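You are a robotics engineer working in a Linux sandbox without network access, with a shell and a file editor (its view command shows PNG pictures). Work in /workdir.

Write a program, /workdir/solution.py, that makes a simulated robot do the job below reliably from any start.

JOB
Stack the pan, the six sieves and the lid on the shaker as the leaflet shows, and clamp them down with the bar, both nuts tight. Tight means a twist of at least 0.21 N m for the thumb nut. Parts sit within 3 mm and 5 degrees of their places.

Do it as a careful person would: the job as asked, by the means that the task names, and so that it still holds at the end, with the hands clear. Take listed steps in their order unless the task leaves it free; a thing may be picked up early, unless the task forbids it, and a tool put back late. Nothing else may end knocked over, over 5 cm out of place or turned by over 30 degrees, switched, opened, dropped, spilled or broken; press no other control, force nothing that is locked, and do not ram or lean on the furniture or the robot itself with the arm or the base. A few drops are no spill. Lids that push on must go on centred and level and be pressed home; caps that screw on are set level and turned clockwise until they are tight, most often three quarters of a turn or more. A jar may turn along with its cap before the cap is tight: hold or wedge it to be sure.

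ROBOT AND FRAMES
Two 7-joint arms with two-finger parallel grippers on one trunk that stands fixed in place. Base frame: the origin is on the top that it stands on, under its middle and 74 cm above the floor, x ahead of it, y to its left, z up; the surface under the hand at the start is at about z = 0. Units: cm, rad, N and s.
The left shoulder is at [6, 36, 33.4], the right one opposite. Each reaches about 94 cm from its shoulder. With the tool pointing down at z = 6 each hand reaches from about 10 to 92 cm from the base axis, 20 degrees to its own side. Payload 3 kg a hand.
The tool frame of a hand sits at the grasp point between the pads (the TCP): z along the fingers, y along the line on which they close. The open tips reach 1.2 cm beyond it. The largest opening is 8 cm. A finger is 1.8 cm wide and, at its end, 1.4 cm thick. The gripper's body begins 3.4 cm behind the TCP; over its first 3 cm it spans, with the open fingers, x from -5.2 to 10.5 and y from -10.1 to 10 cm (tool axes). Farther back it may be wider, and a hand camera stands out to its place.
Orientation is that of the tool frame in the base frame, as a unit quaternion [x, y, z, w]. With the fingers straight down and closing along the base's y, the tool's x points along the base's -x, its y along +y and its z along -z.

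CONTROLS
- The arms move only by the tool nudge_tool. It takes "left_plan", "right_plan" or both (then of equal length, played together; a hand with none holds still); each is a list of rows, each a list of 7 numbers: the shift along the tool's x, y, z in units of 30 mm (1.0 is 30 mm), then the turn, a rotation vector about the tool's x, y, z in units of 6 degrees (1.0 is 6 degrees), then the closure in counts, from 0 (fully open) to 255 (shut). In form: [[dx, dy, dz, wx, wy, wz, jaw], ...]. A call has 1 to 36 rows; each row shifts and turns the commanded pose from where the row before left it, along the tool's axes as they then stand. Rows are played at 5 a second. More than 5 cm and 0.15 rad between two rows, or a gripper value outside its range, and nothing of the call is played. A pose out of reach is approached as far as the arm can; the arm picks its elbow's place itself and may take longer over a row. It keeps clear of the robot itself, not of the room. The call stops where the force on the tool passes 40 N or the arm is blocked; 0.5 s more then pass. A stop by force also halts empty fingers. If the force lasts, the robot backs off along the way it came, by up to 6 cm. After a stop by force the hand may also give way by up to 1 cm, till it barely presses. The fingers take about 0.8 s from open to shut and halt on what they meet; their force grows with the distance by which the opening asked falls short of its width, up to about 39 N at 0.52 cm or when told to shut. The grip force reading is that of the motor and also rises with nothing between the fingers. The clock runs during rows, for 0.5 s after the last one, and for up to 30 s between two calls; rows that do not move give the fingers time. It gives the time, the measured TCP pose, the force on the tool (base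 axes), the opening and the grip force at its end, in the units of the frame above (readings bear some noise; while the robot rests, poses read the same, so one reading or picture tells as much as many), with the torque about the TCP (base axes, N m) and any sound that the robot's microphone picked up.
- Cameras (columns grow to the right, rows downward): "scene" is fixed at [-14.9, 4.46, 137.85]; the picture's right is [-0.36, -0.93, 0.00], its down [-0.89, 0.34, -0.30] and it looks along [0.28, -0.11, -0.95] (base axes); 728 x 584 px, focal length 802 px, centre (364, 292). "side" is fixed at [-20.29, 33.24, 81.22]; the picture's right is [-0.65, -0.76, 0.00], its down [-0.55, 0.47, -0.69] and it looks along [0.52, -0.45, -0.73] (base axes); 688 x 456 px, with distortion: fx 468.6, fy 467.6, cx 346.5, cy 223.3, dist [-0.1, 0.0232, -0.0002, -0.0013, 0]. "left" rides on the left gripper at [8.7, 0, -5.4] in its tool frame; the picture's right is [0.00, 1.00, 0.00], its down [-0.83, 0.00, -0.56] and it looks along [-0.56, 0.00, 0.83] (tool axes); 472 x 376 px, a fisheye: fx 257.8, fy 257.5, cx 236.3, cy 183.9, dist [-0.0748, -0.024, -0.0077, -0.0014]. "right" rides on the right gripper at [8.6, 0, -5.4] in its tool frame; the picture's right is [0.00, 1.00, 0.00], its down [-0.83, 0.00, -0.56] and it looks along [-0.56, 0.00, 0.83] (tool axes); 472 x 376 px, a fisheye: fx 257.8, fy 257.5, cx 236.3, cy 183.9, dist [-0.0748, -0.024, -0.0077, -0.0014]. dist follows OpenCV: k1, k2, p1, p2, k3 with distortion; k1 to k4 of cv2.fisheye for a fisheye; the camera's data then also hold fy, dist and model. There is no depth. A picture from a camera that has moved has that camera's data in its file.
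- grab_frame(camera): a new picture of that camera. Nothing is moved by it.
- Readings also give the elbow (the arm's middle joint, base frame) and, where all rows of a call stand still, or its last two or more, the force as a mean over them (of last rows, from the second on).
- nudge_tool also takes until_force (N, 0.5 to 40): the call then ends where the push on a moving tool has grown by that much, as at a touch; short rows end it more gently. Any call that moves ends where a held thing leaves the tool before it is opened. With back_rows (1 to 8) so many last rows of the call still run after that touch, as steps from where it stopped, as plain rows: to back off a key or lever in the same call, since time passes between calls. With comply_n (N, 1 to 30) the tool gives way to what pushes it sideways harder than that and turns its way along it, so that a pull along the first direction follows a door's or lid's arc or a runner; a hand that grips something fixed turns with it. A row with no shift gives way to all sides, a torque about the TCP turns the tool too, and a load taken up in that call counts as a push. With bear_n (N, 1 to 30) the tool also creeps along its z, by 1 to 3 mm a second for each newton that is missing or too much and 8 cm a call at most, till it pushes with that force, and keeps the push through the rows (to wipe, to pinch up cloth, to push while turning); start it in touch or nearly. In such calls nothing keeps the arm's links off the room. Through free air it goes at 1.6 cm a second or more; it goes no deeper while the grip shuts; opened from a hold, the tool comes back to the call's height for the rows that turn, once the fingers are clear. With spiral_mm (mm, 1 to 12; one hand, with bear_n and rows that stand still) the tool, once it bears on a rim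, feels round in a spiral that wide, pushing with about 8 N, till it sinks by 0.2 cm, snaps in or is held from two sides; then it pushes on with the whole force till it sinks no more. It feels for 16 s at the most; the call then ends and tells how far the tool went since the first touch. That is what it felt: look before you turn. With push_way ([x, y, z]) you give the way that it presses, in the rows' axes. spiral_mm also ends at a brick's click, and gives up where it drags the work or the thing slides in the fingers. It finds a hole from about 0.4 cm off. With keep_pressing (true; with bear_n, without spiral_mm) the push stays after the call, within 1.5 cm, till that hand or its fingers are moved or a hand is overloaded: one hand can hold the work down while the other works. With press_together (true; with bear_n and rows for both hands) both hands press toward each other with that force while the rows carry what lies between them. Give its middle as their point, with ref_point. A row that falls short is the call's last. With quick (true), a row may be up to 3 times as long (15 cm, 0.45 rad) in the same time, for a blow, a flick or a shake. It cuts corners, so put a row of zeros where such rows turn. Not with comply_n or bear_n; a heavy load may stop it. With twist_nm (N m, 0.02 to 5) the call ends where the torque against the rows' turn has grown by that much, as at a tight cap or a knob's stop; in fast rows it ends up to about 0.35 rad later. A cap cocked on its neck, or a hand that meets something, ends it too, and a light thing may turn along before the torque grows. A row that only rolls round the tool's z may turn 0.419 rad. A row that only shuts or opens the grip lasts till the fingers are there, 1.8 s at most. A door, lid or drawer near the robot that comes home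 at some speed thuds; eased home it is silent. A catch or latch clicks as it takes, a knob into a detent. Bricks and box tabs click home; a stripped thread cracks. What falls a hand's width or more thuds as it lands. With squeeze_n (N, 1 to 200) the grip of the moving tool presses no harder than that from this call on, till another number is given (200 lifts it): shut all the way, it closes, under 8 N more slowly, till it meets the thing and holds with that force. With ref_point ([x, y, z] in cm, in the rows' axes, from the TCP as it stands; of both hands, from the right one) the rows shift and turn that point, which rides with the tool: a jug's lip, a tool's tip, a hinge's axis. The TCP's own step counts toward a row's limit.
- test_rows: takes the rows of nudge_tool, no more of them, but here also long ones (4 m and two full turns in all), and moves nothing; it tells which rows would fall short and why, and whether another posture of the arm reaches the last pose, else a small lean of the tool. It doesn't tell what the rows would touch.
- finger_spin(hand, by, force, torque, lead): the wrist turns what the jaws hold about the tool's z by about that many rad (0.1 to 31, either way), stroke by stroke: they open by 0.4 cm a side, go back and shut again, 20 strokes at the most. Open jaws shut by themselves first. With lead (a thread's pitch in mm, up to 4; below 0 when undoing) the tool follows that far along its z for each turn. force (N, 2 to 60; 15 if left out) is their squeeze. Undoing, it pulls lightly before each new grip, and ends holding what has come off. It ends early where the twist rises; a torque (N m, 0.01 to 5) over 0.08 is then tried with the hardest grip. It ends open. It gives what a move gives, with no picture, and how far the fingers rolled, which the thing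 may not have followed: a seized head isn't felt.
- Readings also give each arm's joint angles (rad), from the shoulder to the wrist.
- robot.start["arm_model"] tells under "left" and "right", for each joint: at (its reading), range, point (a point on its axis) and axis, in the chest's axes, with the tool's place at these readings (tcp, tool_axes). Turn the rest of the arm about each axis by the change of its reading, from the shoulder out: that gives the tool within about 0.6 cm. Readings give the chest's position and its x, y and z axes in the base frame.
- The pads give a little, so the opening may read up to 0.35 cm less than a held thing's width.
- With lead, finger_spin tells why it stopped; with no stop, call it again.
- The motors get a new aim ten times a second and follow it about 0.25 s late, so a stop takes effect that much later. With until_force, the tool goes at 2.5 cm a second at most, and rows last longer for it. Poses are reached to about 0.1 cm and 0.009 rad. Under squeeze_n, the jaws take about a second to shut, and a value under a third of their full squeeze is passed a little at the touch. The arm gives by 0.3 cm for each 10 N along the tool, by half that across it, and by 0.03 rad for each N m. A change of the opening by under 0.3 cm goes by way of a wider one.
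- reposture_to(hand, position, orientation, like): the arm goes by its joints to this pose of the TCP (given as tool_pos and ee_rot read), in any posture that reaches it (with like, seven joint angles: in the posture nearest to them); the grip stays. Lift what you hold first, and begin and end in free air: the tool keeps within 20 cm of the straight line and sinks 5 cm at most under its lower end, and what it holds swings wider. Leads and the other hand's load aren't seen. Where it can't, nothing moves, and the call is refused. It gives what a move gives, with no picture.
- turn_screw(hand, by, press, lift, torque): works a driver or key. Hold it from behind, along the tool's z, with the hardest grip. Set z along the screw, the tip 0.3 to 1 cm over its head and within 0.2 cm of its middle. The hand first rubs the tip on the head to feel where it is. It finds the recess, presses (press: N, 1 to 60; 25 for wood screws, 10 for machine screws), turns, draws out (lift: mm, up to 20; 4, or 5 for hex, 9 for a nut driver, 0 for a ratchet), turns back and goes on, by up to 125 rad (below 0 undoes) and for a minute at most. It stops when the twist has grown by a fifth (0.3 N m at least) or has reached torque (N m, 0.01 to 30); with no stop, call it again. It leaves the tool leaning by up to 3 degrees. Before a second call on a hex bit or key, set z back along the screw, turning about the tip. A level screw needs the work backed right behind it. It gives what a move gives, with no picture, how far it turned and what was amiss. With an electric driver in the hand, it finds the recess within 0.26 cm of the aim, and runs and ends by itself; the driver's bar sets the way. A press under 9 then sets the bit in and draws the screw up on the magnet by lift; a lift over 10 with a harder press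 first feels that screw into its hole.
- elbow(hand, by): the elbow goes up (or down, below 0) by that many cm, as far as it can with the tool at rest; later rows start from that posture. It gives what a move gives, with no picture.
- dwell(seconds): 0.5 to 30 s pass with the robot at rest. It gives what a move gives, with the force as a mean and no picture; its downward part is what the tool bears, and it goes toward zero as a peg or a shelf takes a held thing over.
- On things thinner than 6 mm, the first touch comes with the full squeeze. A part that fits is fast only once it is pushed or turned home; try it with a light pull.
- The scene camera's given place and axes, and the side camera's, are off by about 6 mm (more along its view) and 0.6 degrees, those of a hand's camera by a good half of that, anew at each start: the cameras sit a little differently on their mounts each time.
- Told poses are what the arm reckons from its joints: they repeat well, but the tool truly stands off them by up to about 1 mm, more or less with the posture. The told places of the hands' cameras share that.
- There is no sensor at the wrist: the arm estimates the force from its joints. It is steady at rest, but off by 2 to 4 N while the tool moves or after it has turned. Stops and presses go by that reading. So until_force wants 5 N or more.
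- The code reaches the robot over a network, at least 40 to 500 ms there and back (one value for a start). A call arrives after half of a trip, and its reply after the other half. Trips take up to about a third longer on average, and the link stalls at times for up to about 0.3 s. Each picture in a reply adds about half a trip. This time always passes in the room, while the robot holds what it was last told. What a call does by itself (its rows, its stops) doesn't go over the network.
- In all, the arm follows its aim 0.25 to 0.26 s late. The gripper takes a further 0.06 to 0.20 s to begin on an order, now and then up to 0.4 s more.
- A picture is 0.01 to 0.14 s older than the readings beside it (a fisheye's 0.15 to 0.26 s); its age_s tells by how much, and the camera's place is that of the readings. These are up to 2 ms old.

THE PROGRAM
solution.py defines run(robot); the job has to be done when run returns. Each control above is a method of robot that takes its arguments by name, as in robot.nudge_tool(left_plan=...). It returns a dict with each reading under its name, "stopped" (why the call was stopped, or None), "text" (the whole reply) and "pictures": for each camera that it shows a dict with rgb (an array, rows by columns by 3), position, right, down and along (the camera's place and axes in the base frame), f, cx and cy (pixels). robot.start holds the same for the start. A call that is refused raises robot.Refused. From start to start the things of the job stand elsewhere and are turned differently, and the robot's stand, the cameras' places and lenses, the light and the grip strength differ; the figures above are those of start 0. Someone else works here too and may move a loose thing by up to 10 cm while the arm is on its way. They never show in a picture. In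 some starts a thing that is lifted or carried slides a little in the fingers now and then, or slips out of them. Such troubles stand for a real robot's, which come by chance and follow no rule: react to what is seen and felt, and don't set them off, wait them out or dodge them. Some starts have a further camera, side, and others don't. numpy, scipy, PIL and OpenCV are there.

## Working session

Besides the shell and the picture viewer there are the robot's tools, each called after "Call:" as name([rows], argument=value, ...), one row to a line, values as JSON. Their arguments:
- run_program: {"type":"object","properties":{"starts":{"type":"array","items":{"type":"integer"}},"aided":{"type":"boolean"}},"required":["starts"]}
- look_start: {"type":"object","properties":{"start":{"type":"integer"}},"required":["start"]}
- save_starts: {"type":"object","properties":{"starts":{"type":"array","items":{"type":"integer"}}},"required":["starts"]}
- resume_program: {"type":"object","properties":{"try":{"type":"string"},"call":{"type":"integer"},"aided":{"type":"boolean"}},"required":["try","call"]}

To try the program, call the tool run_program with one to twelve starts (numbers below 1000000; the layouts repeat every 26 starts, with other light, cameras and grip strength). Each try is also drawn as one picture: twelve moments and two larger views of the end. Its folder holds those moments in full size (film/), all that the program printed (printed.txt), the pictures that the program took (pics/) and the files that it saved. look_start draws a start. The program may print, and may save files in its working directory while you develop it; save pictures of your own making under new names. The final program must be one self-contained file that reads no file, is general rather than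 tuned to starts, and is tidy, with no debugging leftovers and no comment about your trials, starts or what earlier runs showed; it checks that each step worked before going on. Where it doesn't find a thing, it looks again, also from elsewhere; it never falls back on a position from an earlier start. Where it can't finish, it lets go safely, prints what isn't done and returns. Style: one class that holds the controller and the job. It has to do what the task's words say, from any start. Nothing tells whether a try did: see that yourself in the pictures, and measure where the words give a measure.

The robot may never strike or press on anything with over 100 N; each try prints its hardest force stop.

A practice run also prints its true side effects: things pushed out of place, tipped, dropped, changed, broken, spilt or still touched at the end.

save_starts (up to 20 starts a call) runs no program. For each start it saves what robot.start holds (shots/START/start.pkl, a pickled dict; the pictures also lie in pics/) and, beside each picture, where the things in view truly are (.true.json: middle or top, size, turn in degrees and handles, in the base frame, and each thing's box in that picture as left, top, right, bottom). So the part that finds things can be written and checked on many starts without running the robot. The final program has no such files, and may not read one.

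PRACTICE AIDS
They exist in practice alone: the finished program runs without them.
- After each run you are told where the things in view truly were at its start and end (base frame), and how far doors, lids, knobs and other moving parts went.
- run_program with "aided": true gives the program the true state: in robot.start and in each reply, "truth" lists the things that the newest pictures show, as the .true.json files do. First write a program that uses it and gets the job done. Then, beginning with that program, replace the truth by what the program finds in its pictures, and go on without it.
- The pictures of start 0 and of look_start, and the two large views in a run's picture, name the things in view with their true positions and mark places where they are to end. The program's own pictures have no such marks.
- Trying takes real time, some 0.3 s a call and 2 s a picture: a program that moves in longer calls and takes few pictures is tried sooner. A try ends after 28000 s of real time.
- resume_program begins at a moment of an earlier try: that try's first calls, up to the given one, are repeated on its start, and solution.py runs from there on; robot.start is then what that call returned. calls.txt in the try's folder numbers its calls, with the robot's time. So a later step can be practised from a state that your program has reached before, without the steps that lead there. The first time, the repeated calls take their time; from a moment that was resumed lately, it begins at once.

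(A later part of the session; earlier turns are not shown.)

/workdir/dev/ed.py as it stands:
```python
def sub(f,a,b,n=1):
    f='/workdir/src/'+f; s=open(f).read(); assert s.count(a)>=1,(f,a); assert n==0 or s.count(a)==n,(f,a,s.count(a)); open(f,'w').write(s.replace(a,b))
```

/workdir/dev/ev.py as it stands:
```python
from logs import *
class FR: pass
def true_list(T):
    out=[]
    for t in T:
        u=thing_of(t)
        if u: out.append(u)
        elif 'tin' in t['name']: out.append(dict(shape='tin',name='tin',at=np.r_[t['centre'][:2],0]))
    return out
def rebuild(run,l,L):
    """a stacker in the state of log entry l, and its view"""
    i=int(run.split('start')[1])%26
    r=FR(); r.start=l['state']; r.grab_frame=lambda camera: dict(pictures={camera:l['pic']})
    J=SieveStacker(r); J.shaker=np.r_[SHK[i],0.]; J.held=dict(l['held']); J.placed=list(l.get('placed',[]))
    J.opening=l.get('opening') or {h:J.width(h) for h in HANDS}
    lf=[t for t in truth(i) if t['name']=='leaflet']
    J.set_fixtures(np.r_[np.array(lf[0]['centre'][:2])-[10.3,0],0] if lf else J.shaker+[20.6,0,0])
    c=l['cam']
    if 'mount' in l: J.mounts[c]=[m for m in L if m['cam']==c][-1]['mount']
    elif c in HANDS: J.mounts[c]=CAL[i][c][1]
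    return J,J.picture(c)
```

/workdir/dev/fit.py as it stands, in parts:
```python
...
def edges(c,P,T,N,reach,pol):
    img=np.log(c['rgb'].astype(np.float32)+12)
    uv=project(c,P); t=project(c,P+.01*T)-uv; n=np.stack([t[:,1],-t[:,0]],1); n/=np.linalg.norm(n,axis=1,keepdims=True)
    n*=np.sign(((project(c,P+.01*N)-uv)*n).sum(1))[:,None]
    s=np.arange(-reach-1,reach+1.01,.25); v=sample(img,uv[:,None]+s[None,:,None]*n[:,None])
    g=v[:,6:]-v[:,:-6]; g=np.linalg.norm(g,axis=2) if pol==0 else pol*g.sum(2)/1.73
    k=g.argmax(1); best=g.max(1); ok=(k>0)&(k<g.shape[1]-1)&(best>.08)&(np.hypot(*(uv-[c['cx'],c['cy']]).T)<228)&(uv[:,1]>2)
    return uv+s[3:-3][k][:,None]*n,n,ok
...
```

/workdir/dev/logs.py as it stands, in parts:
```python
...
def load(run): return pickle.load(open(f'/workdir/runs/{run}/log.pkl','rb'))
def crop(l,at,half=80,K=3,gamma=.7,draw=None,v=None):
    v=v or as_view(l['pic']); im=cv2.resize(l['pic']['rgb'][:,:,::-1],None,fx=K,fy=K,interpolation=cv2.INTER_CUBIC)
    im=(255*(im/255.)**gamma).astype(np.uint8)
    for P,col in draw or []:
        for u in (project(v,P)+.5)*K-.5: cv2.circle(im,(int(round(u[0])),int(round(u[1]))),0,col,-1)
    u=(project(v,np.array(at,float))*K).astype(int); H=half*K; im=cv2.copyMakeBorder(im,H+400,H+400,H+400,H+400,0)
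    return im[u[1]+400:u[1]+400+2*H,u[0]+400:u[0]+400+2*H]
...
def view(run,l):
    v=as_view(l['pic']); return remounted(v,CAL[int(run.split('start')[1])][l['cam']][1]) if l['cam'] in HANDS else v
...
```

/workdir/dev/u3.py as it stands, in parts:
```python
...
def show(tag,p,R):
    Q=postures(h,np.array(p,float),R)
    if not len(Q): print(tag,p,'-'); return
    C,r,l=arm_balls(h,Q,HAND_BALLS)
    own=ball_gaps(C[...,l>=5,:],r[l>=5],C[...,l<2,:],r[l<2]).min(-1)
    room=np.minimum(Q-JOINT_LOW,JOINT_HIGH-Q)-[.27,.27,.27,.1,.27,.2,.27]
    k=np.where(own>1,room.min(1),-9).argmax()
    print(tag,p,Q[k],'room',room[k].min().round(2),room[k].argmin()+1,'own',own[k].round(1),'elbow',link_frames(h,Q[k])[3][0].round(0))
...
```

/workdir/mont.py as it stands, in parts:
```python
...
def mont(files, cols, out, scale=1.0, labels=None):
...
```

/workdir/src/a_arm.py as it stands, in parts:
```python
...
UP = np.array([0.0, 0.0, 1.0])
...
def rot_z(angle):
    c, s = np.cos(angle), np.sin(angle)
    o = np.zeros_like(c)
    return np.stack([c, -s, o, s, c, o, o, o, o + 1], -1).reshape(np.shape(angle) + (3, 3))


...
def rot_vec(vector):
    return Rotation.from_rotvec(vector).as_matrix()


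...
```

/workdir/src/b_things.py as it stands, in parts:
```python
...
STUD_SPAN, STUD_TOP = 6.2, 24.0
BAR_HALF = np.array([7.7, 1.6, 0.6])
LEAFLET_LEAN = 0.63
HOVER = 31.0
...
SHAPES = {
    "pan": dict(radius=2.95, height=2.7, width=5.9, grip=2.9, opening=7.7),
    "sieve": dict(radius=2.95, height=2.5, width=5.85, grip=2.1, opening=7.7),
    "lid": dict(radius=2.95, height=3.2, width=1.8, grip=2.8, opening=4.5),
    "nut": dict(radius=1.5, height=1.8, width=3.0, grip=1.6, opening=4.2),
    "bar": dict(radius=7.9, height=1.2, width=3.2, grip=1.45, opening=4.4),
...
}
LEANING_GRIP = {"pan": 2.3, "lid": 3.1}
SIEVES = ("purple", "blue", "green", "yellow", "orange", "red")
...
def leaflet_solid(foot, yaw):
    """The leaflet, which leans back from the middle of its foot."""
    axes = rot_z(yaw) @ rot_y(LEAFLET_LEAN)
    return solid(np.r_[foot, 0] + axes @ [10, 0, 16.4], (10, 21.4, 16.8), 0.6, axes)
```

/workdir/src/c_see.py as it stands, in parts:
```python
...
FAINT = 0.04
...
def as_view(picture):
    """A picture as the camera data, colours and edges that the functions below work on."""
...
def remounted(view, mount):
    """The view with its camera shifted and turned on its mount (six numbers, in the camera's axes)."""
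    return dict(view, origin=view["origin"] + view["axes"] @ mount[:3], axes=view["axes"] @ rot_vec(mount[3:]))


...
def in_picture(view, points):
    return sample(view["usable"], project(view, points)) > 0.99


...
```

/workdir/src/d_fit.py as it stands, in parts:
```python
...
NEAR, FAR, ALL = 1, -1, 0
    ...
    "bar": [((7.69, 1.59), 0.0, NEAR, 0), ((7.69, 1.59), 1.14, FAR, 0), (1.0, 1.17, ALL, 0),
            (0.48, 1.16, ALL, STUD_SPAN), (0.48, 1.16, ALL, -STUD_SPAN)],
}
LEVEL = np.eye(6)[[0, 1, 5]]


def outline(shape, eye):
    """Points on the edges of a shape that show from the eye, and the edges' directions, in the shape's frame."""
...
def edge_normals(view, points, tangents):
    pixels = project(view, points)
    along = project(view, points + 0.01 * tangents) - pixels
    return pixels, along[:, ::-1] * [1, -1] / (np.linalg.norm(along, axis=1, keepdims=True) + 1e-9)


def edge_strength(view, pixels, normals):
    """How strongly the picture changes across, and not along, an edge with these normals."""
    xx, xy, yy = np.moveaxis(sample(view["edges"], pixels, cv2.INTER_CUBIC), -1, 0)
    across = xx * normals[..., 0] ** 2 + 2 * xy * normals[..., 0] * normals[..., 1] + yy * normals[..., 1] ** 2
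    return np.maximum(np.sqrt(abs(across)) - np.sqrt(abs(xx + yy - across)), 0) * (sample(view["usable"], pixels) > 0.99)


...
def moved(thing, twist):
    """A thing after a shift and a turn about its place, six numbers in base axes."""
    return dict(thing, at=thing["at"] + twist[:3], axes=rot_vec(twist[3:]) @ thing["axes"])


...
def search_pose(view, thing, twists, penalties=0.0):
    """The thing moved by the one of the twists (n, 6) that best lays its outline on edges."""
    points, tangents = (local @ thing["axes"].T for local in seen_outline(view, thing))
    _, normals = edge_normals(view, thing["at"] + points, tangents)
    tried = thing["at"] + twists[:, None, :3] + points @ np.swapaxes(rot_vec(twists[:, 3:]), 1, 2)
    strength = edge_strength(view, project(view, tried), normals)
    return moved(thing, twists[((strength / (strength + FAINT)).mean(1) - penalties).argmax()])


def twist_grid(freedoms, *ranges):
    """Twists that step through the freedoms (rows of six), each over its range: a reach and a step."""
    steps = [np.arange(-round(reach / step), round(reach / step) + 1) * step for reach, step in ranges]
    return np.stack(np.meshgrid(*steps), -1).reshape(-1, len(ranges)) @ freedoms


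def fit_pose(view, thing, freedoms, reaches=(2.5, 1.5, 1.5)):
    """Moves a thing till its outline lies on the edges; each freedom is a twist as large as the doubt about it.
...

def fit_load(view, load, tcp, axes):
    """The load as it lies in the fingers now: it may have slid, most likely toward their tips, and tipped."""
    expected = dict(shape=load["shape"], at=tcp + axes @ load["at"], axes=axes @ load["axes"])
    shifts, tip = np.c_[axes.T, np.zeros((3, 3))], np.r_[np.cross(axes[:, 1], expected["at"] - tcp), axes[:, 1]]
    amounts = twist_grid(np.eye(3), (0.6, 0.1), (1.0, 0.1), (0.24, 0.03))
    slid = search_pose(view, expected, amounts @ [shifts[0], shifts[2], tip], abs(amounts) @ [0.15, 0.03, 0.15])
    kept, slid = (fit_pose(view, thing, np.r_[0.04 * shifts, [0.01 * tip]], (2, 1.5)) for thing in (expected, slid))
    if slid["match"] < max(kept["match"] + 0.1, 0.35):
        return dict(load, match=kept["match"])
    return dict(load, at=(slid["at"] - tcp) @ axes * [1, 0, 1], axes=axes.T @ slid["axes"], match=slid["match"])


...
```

```bash
cd /workdir/dev; python - <<'E'
from ed import sub
sub('b_things.py','LEAFLET_LEAN = 0.63','LEAFLET_LEAN = 0.515')
sub('b_things.py','axes @ [10, 0, 16.4], (10, 21.4, 16.8), 0.6, axes)','axes @ [10, 0, 15.5], (10, 21.5, 15.5), 0.6, axes)')
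E
cat > odd.py <<'E'
from ev import *
ODD=[('038_start4',61,'thumb nut'),('038_start6',115,'thumb nut'),('038_start8',139,'thumb nut'),('038_start3',41,'sieve lid'),('038_start2',83,'sieve lid'),('038_start6',68,'sieve lid'),('038_start8',147,'orange sieve'),
 ('038_start0',51,'clamp bar'),('038_start3',73,'orange sieve'),('038_start3',105,'blue sieve'),('038_start4',70,'purple sieve'),('038_start4',109,'blue sieve'),('038_start6',17,'purple sieve'),('038_start3',65,'yellow sieve'),('038_start0',17,'catch pan'),('038_start7',25,'red sieve')]
_L={}
def LL(run):
    if run not in _L: _L[run]=load(run)
    return _L[run]
def vw(run,k):
    L=LL(run); l=L[k]; return remounted(as_view(l['pic']),[m for m in L if m['cam']==l['cam']][-1]['mount'])
def odd_truth(run,k,name):
    T=[t for l in LL(run)[k-2:k+4] for t in l['truth'] if t['name']==name]
    return max(T,key=lambda t:(t['tilt'],t['centre'][2]))
if __name__=='__main__':
    ims=[];lab=[]
    for run,k,name in ODD[int(sys.argv[1]):int(sys.argv[2])]:
        t=odd_truth(run,k,name); print(run,k,t)
        for j in range(k,k+4):
            l=LL(run)[j]; v=vw(run,j); d=np.linalg.norm(v['origin']-t['centre']); half=int(258*(2.6 if 'nut' in name else 9 if 'bar' in name else 5)/d)
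            try: im=cv2.resize(crop(l,t['centre'],half,4,v=v),(300,300))
            except Exception: im=np.zeros((300,300,3),np.uint8)
            ims.append(im); lab.append(f"{run[4:]} {j} {l['tag']}")
    mont(ims,8 if len(ims)>24 else 4,'/workdir/v/show.png',.8 if len(ims)>24 else 1,lab)
E
python odd.py 0 8
```

```text
038_start4 61 {'name': 'thumb nut', 'centre': [46.0, -32.5, 0.9], 'size': [3.0, 3.0, 1.8], 'yaw': 99.0, 'tilt': 180, 'foot_top_z': [0.0, 1.8]}
038_start6 115 {'name': 'thumb nut', 'centre': [7.3, -25.5, 0.9], 'size': [3.0, 3.0, 1.8], 'yaw': 30.0, 'tilt': 180, 'foot_top_z': [0.0, 1.8]}
038_start8 139 {'name': 'thumb nut', 'centre': [48.4, -0.4, 0.9], 'size': [3.0, 3.0, 1.8], 'yaw': -97.0, 'tilt': 180, 'foot_top_z': [0.0, 1.8]}
038_start3 41 {'name': 'sieve lid', 'centre': [33.2, -20.9, 1.6], 'size': [5.9, 5.9, 3.2], 'yaw': 51.0, 'tilt': 180, 'foot_top_z': [0.0, 3.2]}
038_start2 83 {'name': 'sieve lid', 'centre': [24.5, -21.3, 1.6], 'size': [5.9, 5.9, 3.2], 'yaw': 90.0, 'tilt': 136, 'foot_top_z': [-1.7, 5.0]}
038_start6 68 {'name': 'sieve lid', 'centre': [48.0, -39.4, 1.6], 'size': [5.9, 5.9, 3.2], 'yaw': -4.0, 'tilt': 136, 'foot_top_z': [-2.0, 5.3]}
038_start8 147 {'name': 'orange sieve', 'centre': [44.0, 3.1, 1.3], 'size': [5.9, 5.9, 2.5], 'yaw': -87.0, 'tilt': 180, 'foot_top_z': [0.0, 2.5]}
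038_start0 51 {'name': 'clamp bar', 'centre': [39.0, 8.6, 0.6], 'size': [15.4, 3.2, 1.2], 'yaw': -31.0, 'tilt': 180, 'foot_top_z': [0.0, 1.2]}
```

View /workdir/v/show.png

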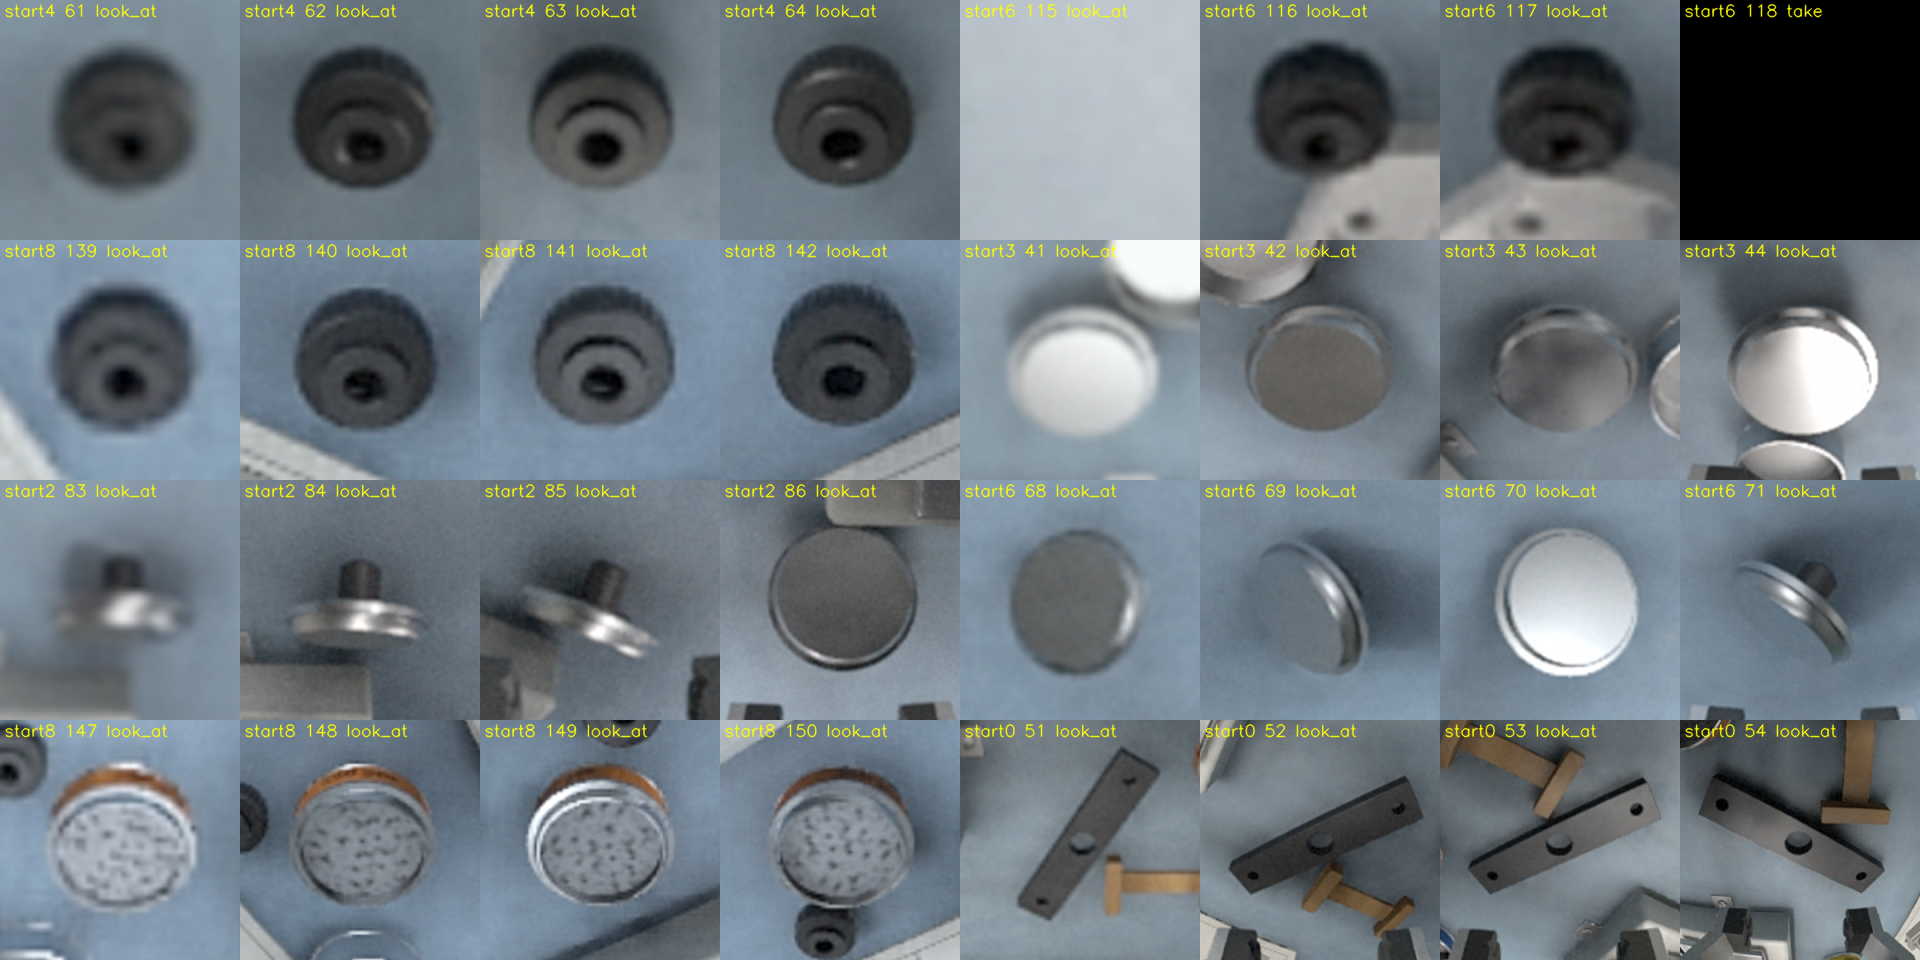

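```bash
cd /workdir/dev; cat > d5.py <<'E'
from odd import *
def scan(items,H,rs,zs):
    out=np.zeros((2,len(zs),len(rs))); n=0
    for run,ks,c in items:
        for k in ks:
            v=vw(run,k); at=np.r_[c[:2],0]; eye=v['origin']-at; a0=np.arctan2(eye[1],eye[0]); n+=1
            for h,off in enumerate((0,np.pi)):
                o=rot_z(a0+off+np.linspace(-1.45,1.45,31))[:,:,0]; tg=np.cross(o,UP)
                for i,z in enumerate(zs):
                    for j,r in enumerate(rs):
                        px,nn=edge_normals(v,at+r*o+z*UP,tg); s=edge_strength(v,px[None],nn[None])[0]; out[h,i,j]+=(s/(s+FAINT)).mean()
    return out/n
ims=[];lab=[]
for name,items,H,R in (('nut',[('038_start4',(62,63,64),(46,-32.5)),('038_start8',(140,141,142),(48.4,-.4))],1.8,1.5),('lid',[('038_start3',(42,43,44),(33.2,-20.9))],3.2,3),('sieve',[('038_start8',(147,148,149,150),(44,3.1))],2.5,3)):
    rs=np.arange(R-1.3,R+.3,.04); zs=np.arange(H+.4,-.4,-.08); o=scan(items,H,rs,zs)
    for h in (0,1):
        m=o[h]; pk=np.argwhere((m==cv2.dilate(m,np.ones((5,5))))&(m>.25)); print(name,'NEAR FAR'.split()[h],[(round(float(rs[j]),2),round(float(zs[i]),2),round(float(m[i,j]),2)) for i,j in sorted(pk,key=lambda p:-m[tuple(p)])[:9]])
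        ims.append(cv2.applyColorMap(cv2.resize((np.clip(m/.8,0,1)*255).astype(np.uint8),(300,400),interpolation=cv2.INTER_NEAREST),cv2.COLORMAP_JET)); lab.append(f'{name} {h} r {rs[0]:.1f}-{rs[-1]:.1f} z {zs[0]:.1f}-{zs[-1]:.1f}')
mont(ims,6,'/workdir/v/show.png',1,lab)
E
python d5.py
```

```text
nut NEAR [(0.4, 1.72, 0.85), (1.48, 0.28, 0.85), (0.8, 1.56, 0.72), (1.52, 1.32, 0.67), (0.96, 1.4, 0.6), (1.4, 2.2, 0.45), (0.2, 2.12, 0.32), (0.36, -0.36, 0.27)]
nut FAR [(1.48, 1.24, 0.85), (0.4, 1.8, 0.82), (1.68, 0.04, 0.41), (0.24, -0.12, 0.38), (0.2, 0.84, 0.31)]
lid NEAR [(2.54, 3.28, 0.63), (2.98, 2.56, 0.61), (2.58, 1.68, 0.58), (2.5, 2.4, 0.57), (2.78, 3.12, 0.56), (2.1, 1.52, 0.48), (1.98, 0.48, 0.48), (1.98, 1.28, 0.47), (1.74, 0.8, 0.44)]
lid FAR [(2.74, 3.04, 0.65), (2.54, 3.28, 0.65), (2.34, 3.52, 0.64)]
sieve NEAR [(2.98, 0.34, 0.84), (2.98, 1.86, 0.81), (2.7, 0.98, 0.79), (2.3, 0.1, 0.75), (2.94, 2.74, 0.63), (2.7, 1.86, 0.61), (2.7, 2.1, 0.61), (2.66, 2.82, 0.59), (2.38, 1.7, 0.57)]
sieve FAR [(2.26, 2.82, 0.71), (2.5, 2.34, 0.7), (3.02, 1.86, 0.7), (2.66, 2.42, 0.67), (2.26, 2.1, 0.64), (2.38, 1.94, 0.64), (2.66, 1.54, 0.61), (3.22, 0.66, 0.6), (2.86, 1.22, 0.58)]
```

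View /workdir/v/show.png

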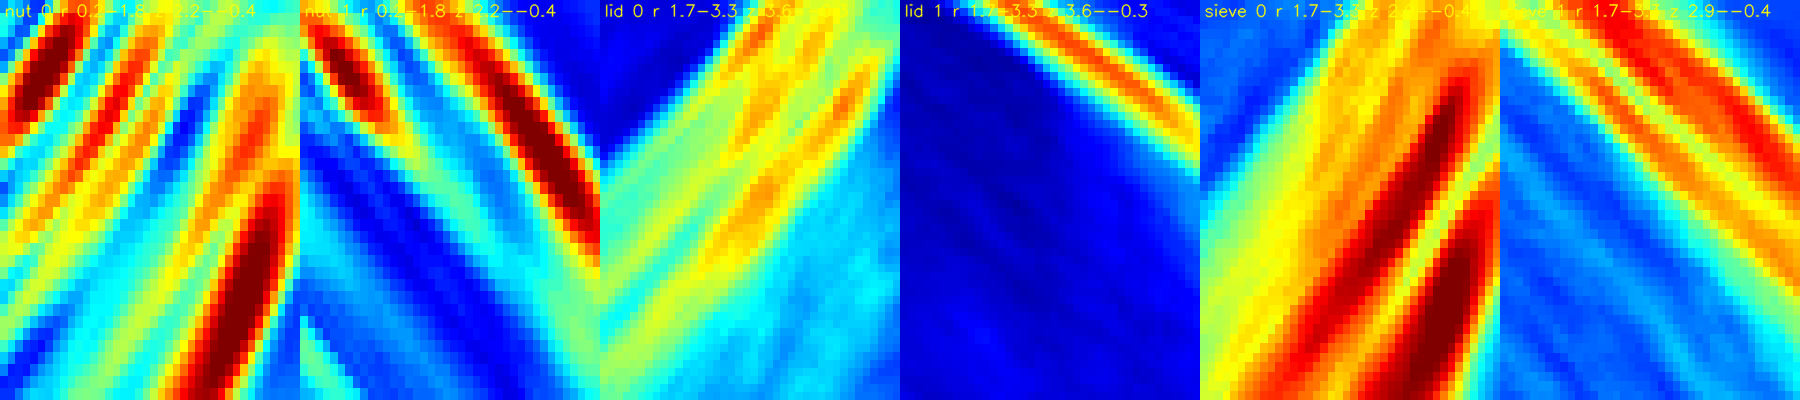

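```bash
cd /workdir/dev; python odd.py 8 16
```

```text
038_start3 73 {'name': 'orange sieve', 'centre': [29.5, 20.7, 2.1], 'size': [5.9, 5.9, 2.5], 'yaw': 84.0, 'tilt': 22, 'foot_top_z': [-0.6, 4.8]}
038_start3 105 {'name': 'blue sieve', 'centre': [31.2, 21.2, 3.8], 'size': [5.9, 5.9, 2.5], 'yaw': 105.0, 'tilt': 0, 'foot_top_z': [2.5, 5.0]}
038_start4 70 {'name': 'purple sieve', 'centre': [17.2, -3.8, 3.5], 'size': [5.9, 5.9, 2.5], 'yaw': 142.0, 'tilt': 8, 'foot_top_z': [1.7, 5.3]}
038_start4 109 {'name': 'blue sieve', 'centre': [51.5, 0.3, 2.7], 'size': [5.9, 5.9, 2.5], 'yaw': 74.0, 'tilt': 46, 'foot_top_z': [-1.0, 6.4]}
038_start6 17 {'name': 'purple sieve', 'centre': [18.2, 11.2, 3.8], 'size': [5.9, 5.9, 2.5], 'yaw': -89.0, 'tilt': 0, 'foot_top_z': [2.5, 5.0]}
038_start3 65 {'name': 'yellow sieve', 'centre': [41.0, -4.3, 3.0], 'size': [5.9, 5.9, 2.5], 'yaw': -47.0, 'tilt': 4, 'foot_top_z': [1.5, 4.5]}
038_start0 17 {'name': 'catch pan', 'centre': [34.3, -10.2, 7.3], 'size': [5.9, 5.9, 2.7], 'yaw': -22.0, 'tilt': 11, 'foot_top_z': [5.3, 9.3]}
038_start7 25 {'name': 'red sieve', 'centre': [29.6, 7.0, 7.2], 'size': [5.9, 5.9, 2.5], 'yaw': 67.0, 'tilt': 0, 'foot_top_z': [6.0, 8.5]}
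```

View /workdir/v/show.png

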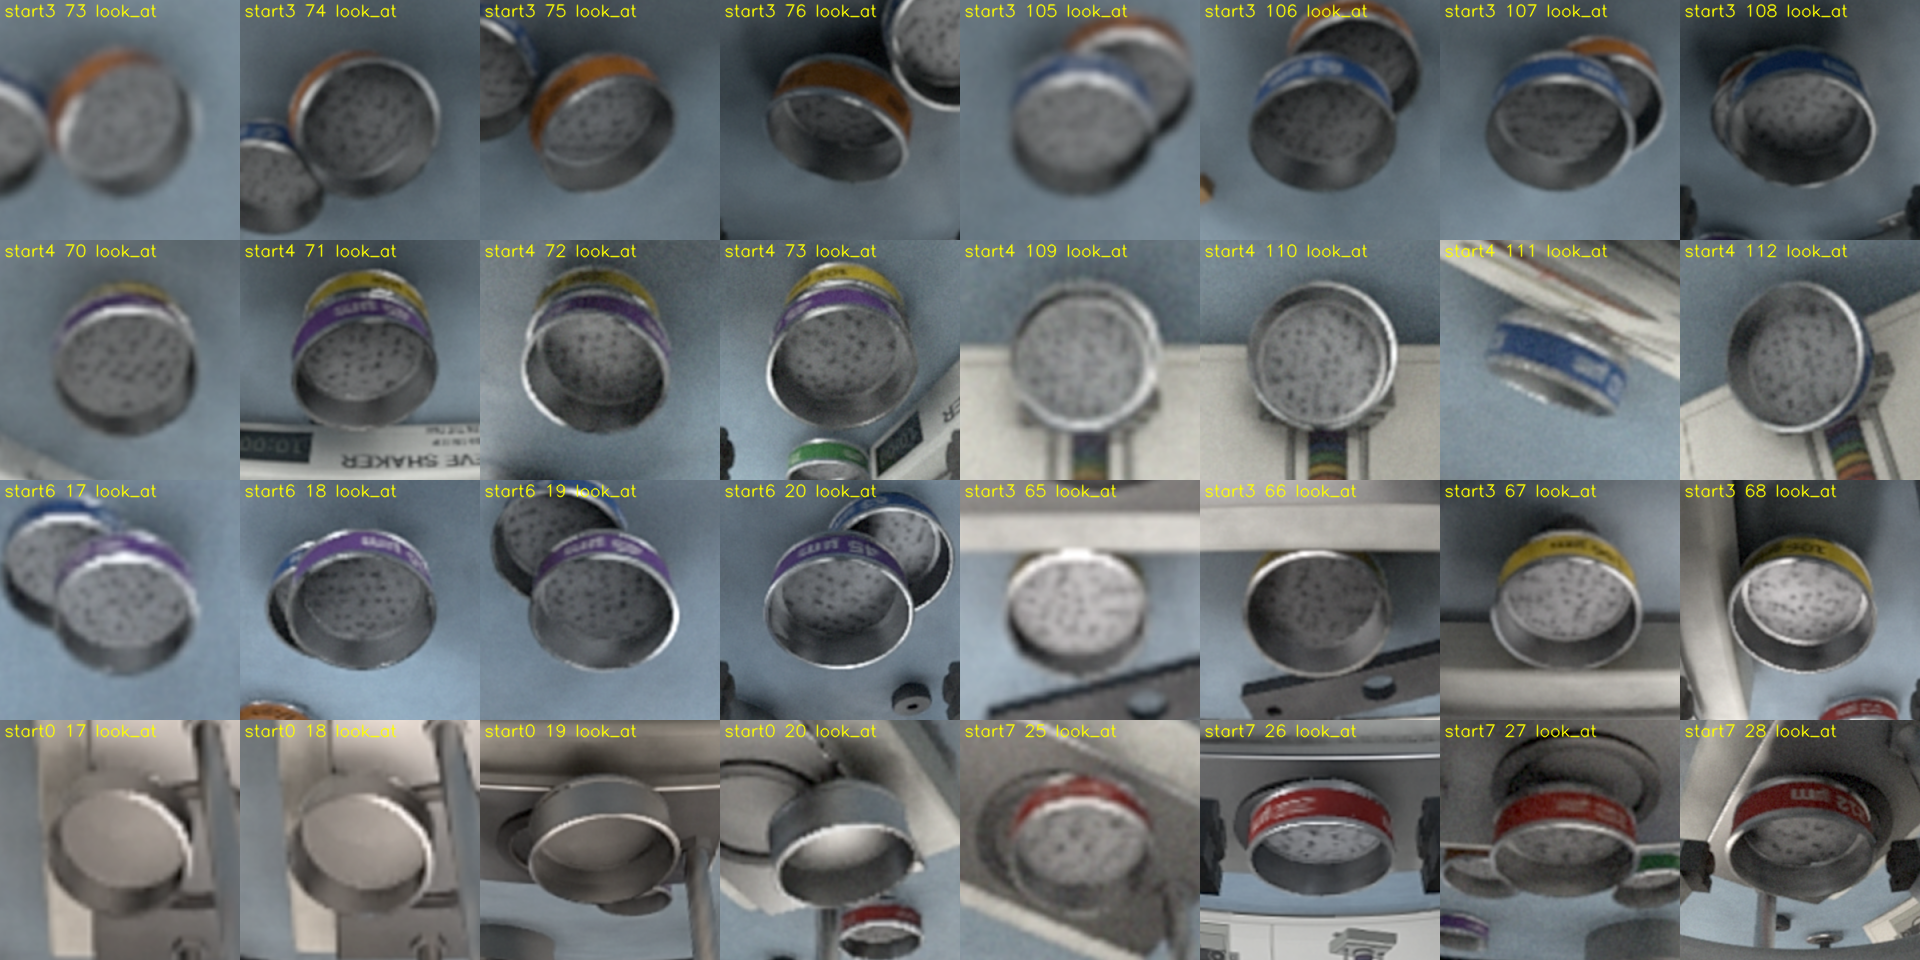

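```bash
cd /workdir/dev; python - <<'E'
from ed import sub
sub('b_things.py','''LEANING_GRIP =''','''SHAPES.update({"upturned pan": dict(SHAPES["pan"], grip=2.1), "upturned sieve": dict(SHAPES["sieve"], grip=1.9),
               "upturned lid": dict(SHAPES["pan"], height=3.2), "upturned nut": dict(SHAPES["nut"], grip=1.35)})
LEANING_GRIP =''')
sub('d_fit.py','''            (0.48, 1.16, ALL, STUD_SPAN), (0.48, 1.16, ALL, -STUD_SPAN)],
''','''            (0.48, 1.16, ALL, STUD_SPAN), (0.48, 1.16, ALL, -STUD_SPAN)],
    "upturned pan": [(2.65, 2.7, ALL, 0), (2.94, 2.15, NEAR, 0), (2.94, 0.05, NEAR, 0)],
    "upturned sieve": [(2.96, 0.35, NEAR, 0), (2.96, 1.8, NEAR, 0), (2.7, 2.45, ALL, 0), (2.42, 1.9, FAR, 0)],
    "upturned lid": [(2.62, 3.2, ALL, 0), (2.95, 2.45, NEAR, 0)],
    "upturned nut": [(1.47, 0.2, NEAR, 0), (1.48, 1.26, ALL, 0), (0.86, 1.72, NEAR, 0), (0.41, 1.78, ALL, 0)],
''')
sub('d_fit.py','''    """The thing moved by the one of the twists (n, 6) that best lays its outline on edges."""''','''    """The thing moved by the one of the twists (n, 6) that best lays its outline on edges, with a score for that."""''')
sub('d_fit.py','''    return moved(thing, twists[((strength / (strength + FAINT)).mean(1) - penalties).argmax()])''','''    scores = (strength / (strength + FAINT)).mean(1) - penalties
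    return dict(moved(thing, twists[scores.argmax()]), score=scores.max())''')
sub('d_fit.py','''def fit_load(''','''def fit_fallen(view, shape, centre, reach):
    """Fits a round thing that may lie raised or aslant, with its middle within reach of the line of sight to centre."""
    sight, size = (centre - view["origin"]) / np.linalg.norm(centre - view["origin"]), SHAPES[shape]
    soft = dict(view, edges=cv2.GaussianBlur(view["edges"], (0, 0), 1.0))
    shifts, guesses = twist_grid(LEVEL[:2], *[(reach, size["radius"] / 10)] * 2), []
    for tilt, height in product(TILTS, (0, 1.3, 2.6, 4.2, 5.8)):
        axes = rot_vec(tilt)
        middle = height + size["height"] / 2 + size["radius"] * (1 - axes[2, 2] ** 2) ** 0.5 / 2
        at = centre + sight * (middle - centre[2]) / sight[2] - axes[:, 2] * size["height"] / 2
        if axes[:, 2] @ sight < -0.35:
            guesses.append(search_pose(soft, dict(shape=shape, at=at, axes=axes), shifts))
    fits = [fit_pose(view, guess, np.diag([0.5, 0.5, 0.7, 0.15, 0.15, 0])[:5], (4, 2.5, 1.5, 1.5))
            for guess in sorted(guesses, key=lambda guess: -guess["score"])[:16]]
    fit = max(fits, key=lambda fit: fit["match"])
    return dict(fit, axes=Rotation.align_vectors([fit["axes"][:, 2]], [UP])[0].as_matrix())


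def fit_load(''')
sub('d_fit.py','''LEVEL = np.eye(6)[[0, 1, 5]]
''','''LEVEL = np.eye(6)[[0, 1, 5]]
TILTS = [0.26 * ring * rot_z(yaw)[:, 0] for ring in range(7) for yaw in np.linspace(0, 2 * np.pi, 1 + 5 * ring, endpoint=False)]
''')
E
cat > d6.py <<'E'
from odd import *
SH={'thumb nut':'nut','sieve lid':'lid','catch pan':'pan'}
def job(a):
    run,k,name,j=a; t=odd_truth(run,k,name); v=vw(run,j); sh=SH.get(name,'sieve'); c=np.array(t['centre']); out=f"{run} {j} {sh} z{c[2]} tilt {t['tilt']} d {np.linalg.norm(v['origin']-c):.0f}:"
    if not in_picture(v,c[None])[0]: return out+' unseen'
    g=np.random.default_rng(j); t0=time.process_time()
    for s in (sh,'upturned '+sh):
        f=fit_fallen(v,s,c+np.r_[g.uniform(-1,1,2),0],1.5); m=f['at']+f['axes'][:,2]*SHAPES[s]['height']/2
        out+=f"  | {f['match']:.2f} err {(m-c).round(1)} tilt {np.degrees(np.arccos(f['axes'][2,2])):.0f}"
    return out+f' cpu {time.process_time()-t0:.1f}'
if __name__=='__main__':
    from multiprocessing import Pool
    with Pool(2) as p:
        for o in p.map(job,[(r,k,n,j) for r,k,n in ODD if 'bar' not in n for j in range(k,k+4)]): print(o)
E
time python d6.py
```

```text
038_start4 61 nut z0.9 tilt 180 d 40:  | 0.79 err [-0.   0.  -0.5] tilt 10  | 0.75 err [ 0.1  0.2 -0.4] tilt 5 cpu 3.2
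038_start4 62 nut z0.9 tilt 180 d 21:  | 0.75 err [-0.1 -0.2  0.2] tilt 29  | 0.82 err [ 0.   0.1 -0.1] tilt 2 cpu 3.1
038_start4 63 nut z0.9 tilt 180 d 21:  | 0.72 err [ 0.4 -0.1  0.5] tilt 34  | 0.80 err [0.  0.  0.1] tilt 2 cpu 2.9
038_start4 64 nut z0.9 tilt 180 d 16:  | 0.72 err [0.  0.2 0.1] tilt 36  | 0.81 err [ 0. -0. -0.] tilt 2 cpu 2.2
038_start6 115 nut z0.9 tilt 180 d 60:  | 0.02 err [ 1.9 -7.2  6.5] tilt 59  | 0.02 err [-1.1 -1.1  0.8] tilt 89 cpu 2.1
038_start6 116 nut z0.9 tilt 180 d 32:  | 0.72 err [0.5 0.4 0.3] tilt 40  | 0.78 err [0.2 0.1 0. ] tilt 3 cpu 2.2
038_start6 117 nut z0.9 tilt 180 d 31:  | 0.74 err [0.3 0.6 0.4] tilt 43  | 0.81 err [-0.  -0.1 -0.3] tilt 3 cpu 2.2
038_start6 118 nut z0.9 tilt 180 d 44: unseen
038_start8 139 nut z0.9 tilt 180 d 41:  | 0.78 err [-0.5 -0.9  1.4] tilt 26  | 0.87 err [ 0.1  0.  -0.2] tilt 3 cpu 2.9
038_start8 140 nut z0.9 tilt 180 d 21:  | 0.76 err [-0.3 -0.   0.5] tilt 33  | 0.86 err [0.  0.1 0. ] tilt 3 cpu 3.3
038_start8 141 nut z0.9 tilt 180 d 21:  | 0.74 err [ 0.1 -0.4  0.5] tilt 34  | 0.85 err [-0. -0.  0.] tilt 1 cpu 2.8
038_start8 142 nut z0.9 tilt 180 d 16:  | 0.69 err [-0.2  0.1  0.2] tilt 35  | 0.82 err [-0.   0.1 -0. ] tilt 1 cpu 2.2
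038_start3 41 lid z1.6 tilt 180 d 40:  | 0.54 err [ 0.  -1.7  2.6] tilt 63  | 0.68 err [ 0.  -0.8  1.1] tilt 5 cpu 1.1
038_start3 42 lid z1.6 tilt 180 d 20:  | 0.47 err [-1.  -0.6  1.4] tilt 66  | 0.63 err [-0.2 -0.2  0.2] tilt 5 cpu 1.3
038_start3 43 lid z1.6 tilt 180 d 20:  | 0.38 err [ 1.  -0.7  1.5] tilt 65  | 0.61 err [-0.  -0.1 -0. ] tilt 4 cpu 2.6
038_start3 44 lid z1.6 tilt 180 d 15:  | 0.49 err [0.6 0.8 1.2] tilt 65  | 0.71 err [ 0.1 -0.1  0. ] tilt 2 cpu 1.2
038_start2 83 lid z1.6 tilt 136 d 51:  | 0.45 err [-0.  -0.4  0.2] tilt 14  | 0.41 err [-0.6 -1.5  0.2] tilt 20 cpu 1.5
038_start2 84 lid z1.6 tilt 136 d 20:  | 0.34 err [0.8 1.6 0.6] tilt 32  | 0.30 err [0.2 0.3 0.7] tilt 30 cpu 2.0
038_start2 85 lid z1.6 tilt 136 d 24:  | 0.34 err [ 0.4 -0.2  0.2] tilt 22  | 0.32 err [ 2.1 -2.2  3.3] tilt 30 cpu 1.9
038_start2 86 lid z1.6 tilt 136 d 16:  | 0.43 err [0.1 0.7 1.6] tilt 17  | 0.81 err [0.1 0.9 0.7] tilt 24 cpu 1.6
038_start6 68 lid z1.6 tilt 136 d 40:  | 0.50 err [-0.9 -1.2  2.6] tilt 36  | 0.69 err [-0.5 -1.2  2. ] tilt 30 cpu 1.7
038_start6 69 lid z1.6 tilt 136 d 20:  | 0.37 err [-0.8  0.2  1.1] tilt 72  | 0.45 err [-1.2  0.4  1.3] tilt 42 cpu 1.8
038_start6 70 lid z1.6 tilt 136 d 20:  | 0.45 err [ 0.1 -1.2  1.6] tilt 42  | 0.73 err [ 0.1 -0.2  0.5] tilt 46 cpu 1.6
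038_start6 71 lid z1.6 tilt 136 d 15:  | 0.27 err [-0.7  0.3  1.5] tilt 87  | 0.26 err [-0.1  0.1  0.5] tilt 44 cpu 1.2
038_start8 147 sieve z1.3 tilt 180 d 40:  | 0.64 err [ 0.  -0.2 -0.3] tilt 25  | 0.68 err [ 0.1  0.1 -0.4] tilt 2 cpu 1.8
038_start8 148 sieve z1.3 tilt 180 d 21:  | 0.60 err [-0.1 -0.  -0.4] tilt 2  | 0.60 err [-0.2 -0.3  0.3] tilt 31 cpu 1.5
038_start8 149 sieve z1.3 tilt 180 d 21:  | 0.63 err [ 0.2 -0.1 -0.4] tilt 4  | 0.67 err [ 0.1 -0.  -0. ] tilt 3 cpu 1.5
038_start8 150 sieve z1.3 tilt 180 d 20:  | 0.56 err [-0.2  0.1 -0.3] tilt 7  | 0.69 err [ 0.1 -0.1 -0.3] tilt 2 cpu 1.6
038_start3 73 sieve z2.1 tilt 22 d 39:  | 0.62 err [-0.   0.6 -0.4] tilt 40  | 0.50 err [-0.1  0.3 -0.2] tilt 16 cpu 1.6
038_start3 74 sieve z2.1 tilt 22 d 20:  | 0.59 err [-0.1  0.   0.2] tilt 21  | 0.56 err [-0.3  0.1  0.4] tilt 30 cpu 1.8
038_start3 75 sieve z2.1 tilt 22 d 20:  | 0.58 err [-0.1  0.3 -0.3] tilt 24  | 0.52 err [ 0.  -0.1  0.3] tilt 88 cpu 1.6
038_start3 76 sieve z2.1 tilt 22 d 15:  | 0.42 err [-0.1 -0.2 -0.4] tilt 17  | 0.39 err [-0.1 -0.3 -0.1] tilt 20 cpu 1.8
038_start3 105 sieve z3.8 tilt 0 d 38:  | 0.62 err [ 0.   0.5 -0.8] tilt 7  | 0.52 err [ 0.1  0.4 -0.4] tilt 64 cpu 2.1
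038_start3 106 sieve z3.8 tilt 0 d 18:  | 0.65 err [ 0.1  0.2 -0.1] tilt 1  | 0.44 err [0.2 0.1 0.1] tilt 5 cpu 2.5
038_start3 107 sieve z3.8 tilt 0 d 18:  | 0.51 err [ 0.1 -0.   0. ] tilt 3  | 0.48 err [0.  0.1 0.1] tilt 2 cpu 2.5
038_start3 108 sieve z3.8 tilt 0 d 14:  | 0.45 err [-0.1 -0.3 -0.7] tilt 3  | 0.40 err [0.  0.1 0.1] tilt 17 cpu 2.5
038_start4 70 sieve z3.5 tilt 8 d 33:  | 0.66 err [0.  0.3 0.1] tilt 23  | 0.57 err [-0.4  0.1  1.2] tilt 5 cpu 2.1
038_start4 71 sieve z3.5 tilt 8 d 18:  | 0.67 err [ 0.2  0.  -0.2] tilt 7  | 0.49 err [ 0.2  0.3 -1.6] tilt 7 cpu 2.2
038_start4 72 sieve z3.5 tilt 8 d 19:  | 0.55 err [-0.9  0.1 -1.1] tilt 12  | 0.57 err [0.8 0.2 0.9] tilt 27 cpu 2.2
038_start4 73 sieve z3.5 tilt 8 d 14:  | 0.52 err [ 0.2 -0.2 -0.5] tilt 12  | 0.43 err [-0.2  0.3  0.4] tilt 73 cpu 2.2
038_start4 109 sieve z2.7 tilt 46 d 39:  | 0.72 err [-0.5  0.   0.2] tilt 30  | 0.79 err [-1.3  0.1  1.6] tilt 26 cpu 2.1
038_start4 110 sieve z2.7 tilt 46 d 19:  | 0.62 err [ 0.3 -0.  -0.4] tilt 54  | 0.68 err [-0.6  0.1  0.9] tilt 46 cpu 2.4
038_start4 111 sieve z2.7 tilt 46 d 25:  | 0.42 err [-0.2 -0.2 -0.9] tilt 32  | 0.35 err [-0.5  0.   0. ] tilt 90 cpu 2.3
038_start4 112 sieve z2.7 tilt 46 d 19:  | 0.62 err [-0.   0.1 -0.2] tilt 44  | 0.51 err [-0.2  0.1  0.4] tilt 39 cpu 2.4
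038_start6 17 sieve z3.8 tilt 0 d 38:  | 0.69 err [-0.1  0.8 -1.1] tilt 2  | 0.56 err [-0.2  0.6  0.4] tilt 17 cpu 2.4
038_start6 18 sieve z3.8 tilt 0 d 18:  | 0.55 err [ 0.3  0.2 -0.7] tilt 2  | 0.47 err [-0.2  0.   0. ] tilt 76 cpu 2.2
038_start6 19 sieve z3.8 tilt 0 d 18:  | 0.65 err [-0.1  0.   0. ] tilt 1  | 0.54 err [-0.2  0.1 -0.1] tilt 2 cpu 2.5
038_start6 20 sieve z3.8 tilt 0 d 13:  | 0.64 err [-0.2 -0.1 -0.1] tilt 0  | 0.51 err [-0.3 -0.3 -0.1] tilt 2 cpu 2.3
038_start3 65 sieve z3.0 tilt 4 d 39:  | 0.61 err [ 1.3 -0.2 -1.1] tilt 29  | 0.61 err [ 0.7 -0.3 -0.1] tilt 69 cpu 2.3
038_start3 66 sieve z3.0 tilt 4 d 19:  | 0.50 err [ 1.3 -0.6 -0.9] tilt 48  | 0.47 err [ 0.5 -0.1  0.3] tilt 19 cpu 2.4
038_start3 67 sieve z3.0 tilt 4 d 19:  | 0.56 err [ 0.  -0.2 -0.1] tilt 1  | 0.54 err [-0.  -0.1  0.4] tilt 44 cpu 2.3
038_start3 68 sieve z3.0 tilt 4 d 14:  | 0.52 err [ 0.2 -0.7 -0.8] tilt 9  | 0.49 err [0.1 0.1 0.5] tilt 42 cpu 2.2
038_start0 17 pan z7.3 tilt 11 d 34:  | 0.62 err [-0.1 -0.3  0.2] tilt 11  | 0.65 err [ 0.2  1.1 -0.6] tilt 39 cpu 1.5
038_start0 18 pan z7.3 tilt 11 d 30:  | 0.63 err [-0.1 -0.2  0.3] tilt 10  | 0.58 err [-0.1  2.3 -2.1] tilt 40 cpu 1.8
038_start0 19 pan z7.3 tilt 11 d 19:  | 0.64 err [ 0.2 -0.   0.1] tilt 11  | 0.49 err [-0.4 -0.2 -0.2] tilt 62 cpu 1.9
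038_start0 20 pan z7.3 tilt 11 d 26:  | 0.68 err [-2.6 -4.8 -2.9] tilt 19  | 0.64 err [-0.1 -0.3  0.1] tilt 12 cpu 1.9
038_start7 25 sieve z7.2 tilt 0 d 36:  | 0.62 err [-0.  -0.   0.1] tilt 1  | 0.53 err [ 1.3  0.7 -1.7] tilt 4 cpu 2.2
038_start7 26 sieve z7.2 tilt 0 d 20:  | 0.77 err [ 0.4 -0.  -0.3] tilt 0  | 0.49 err [ 0.8 -0.1 -0.5] tilt 57 cpu 2.0
038_start7 27 sieve z7.2 tilt 0 d 20:  | 0.70 err [-0.3 -0.1 -0.1] tilt 0  | 0.52 err [-1.  -0.1 -0.3] tilt 1 cpu 2.0
038_start7 28 sieve z7.2 tilt 0 d 12:  | 0.67 err [ 0.2 -0.2 -0.1] tilt 1  | 0.40 err [ 0.3 -0.5 -0.1] tilt 1 cpu 1.9
real	1m9.550s
user	2m5.776s
sys	0m2.567s
```

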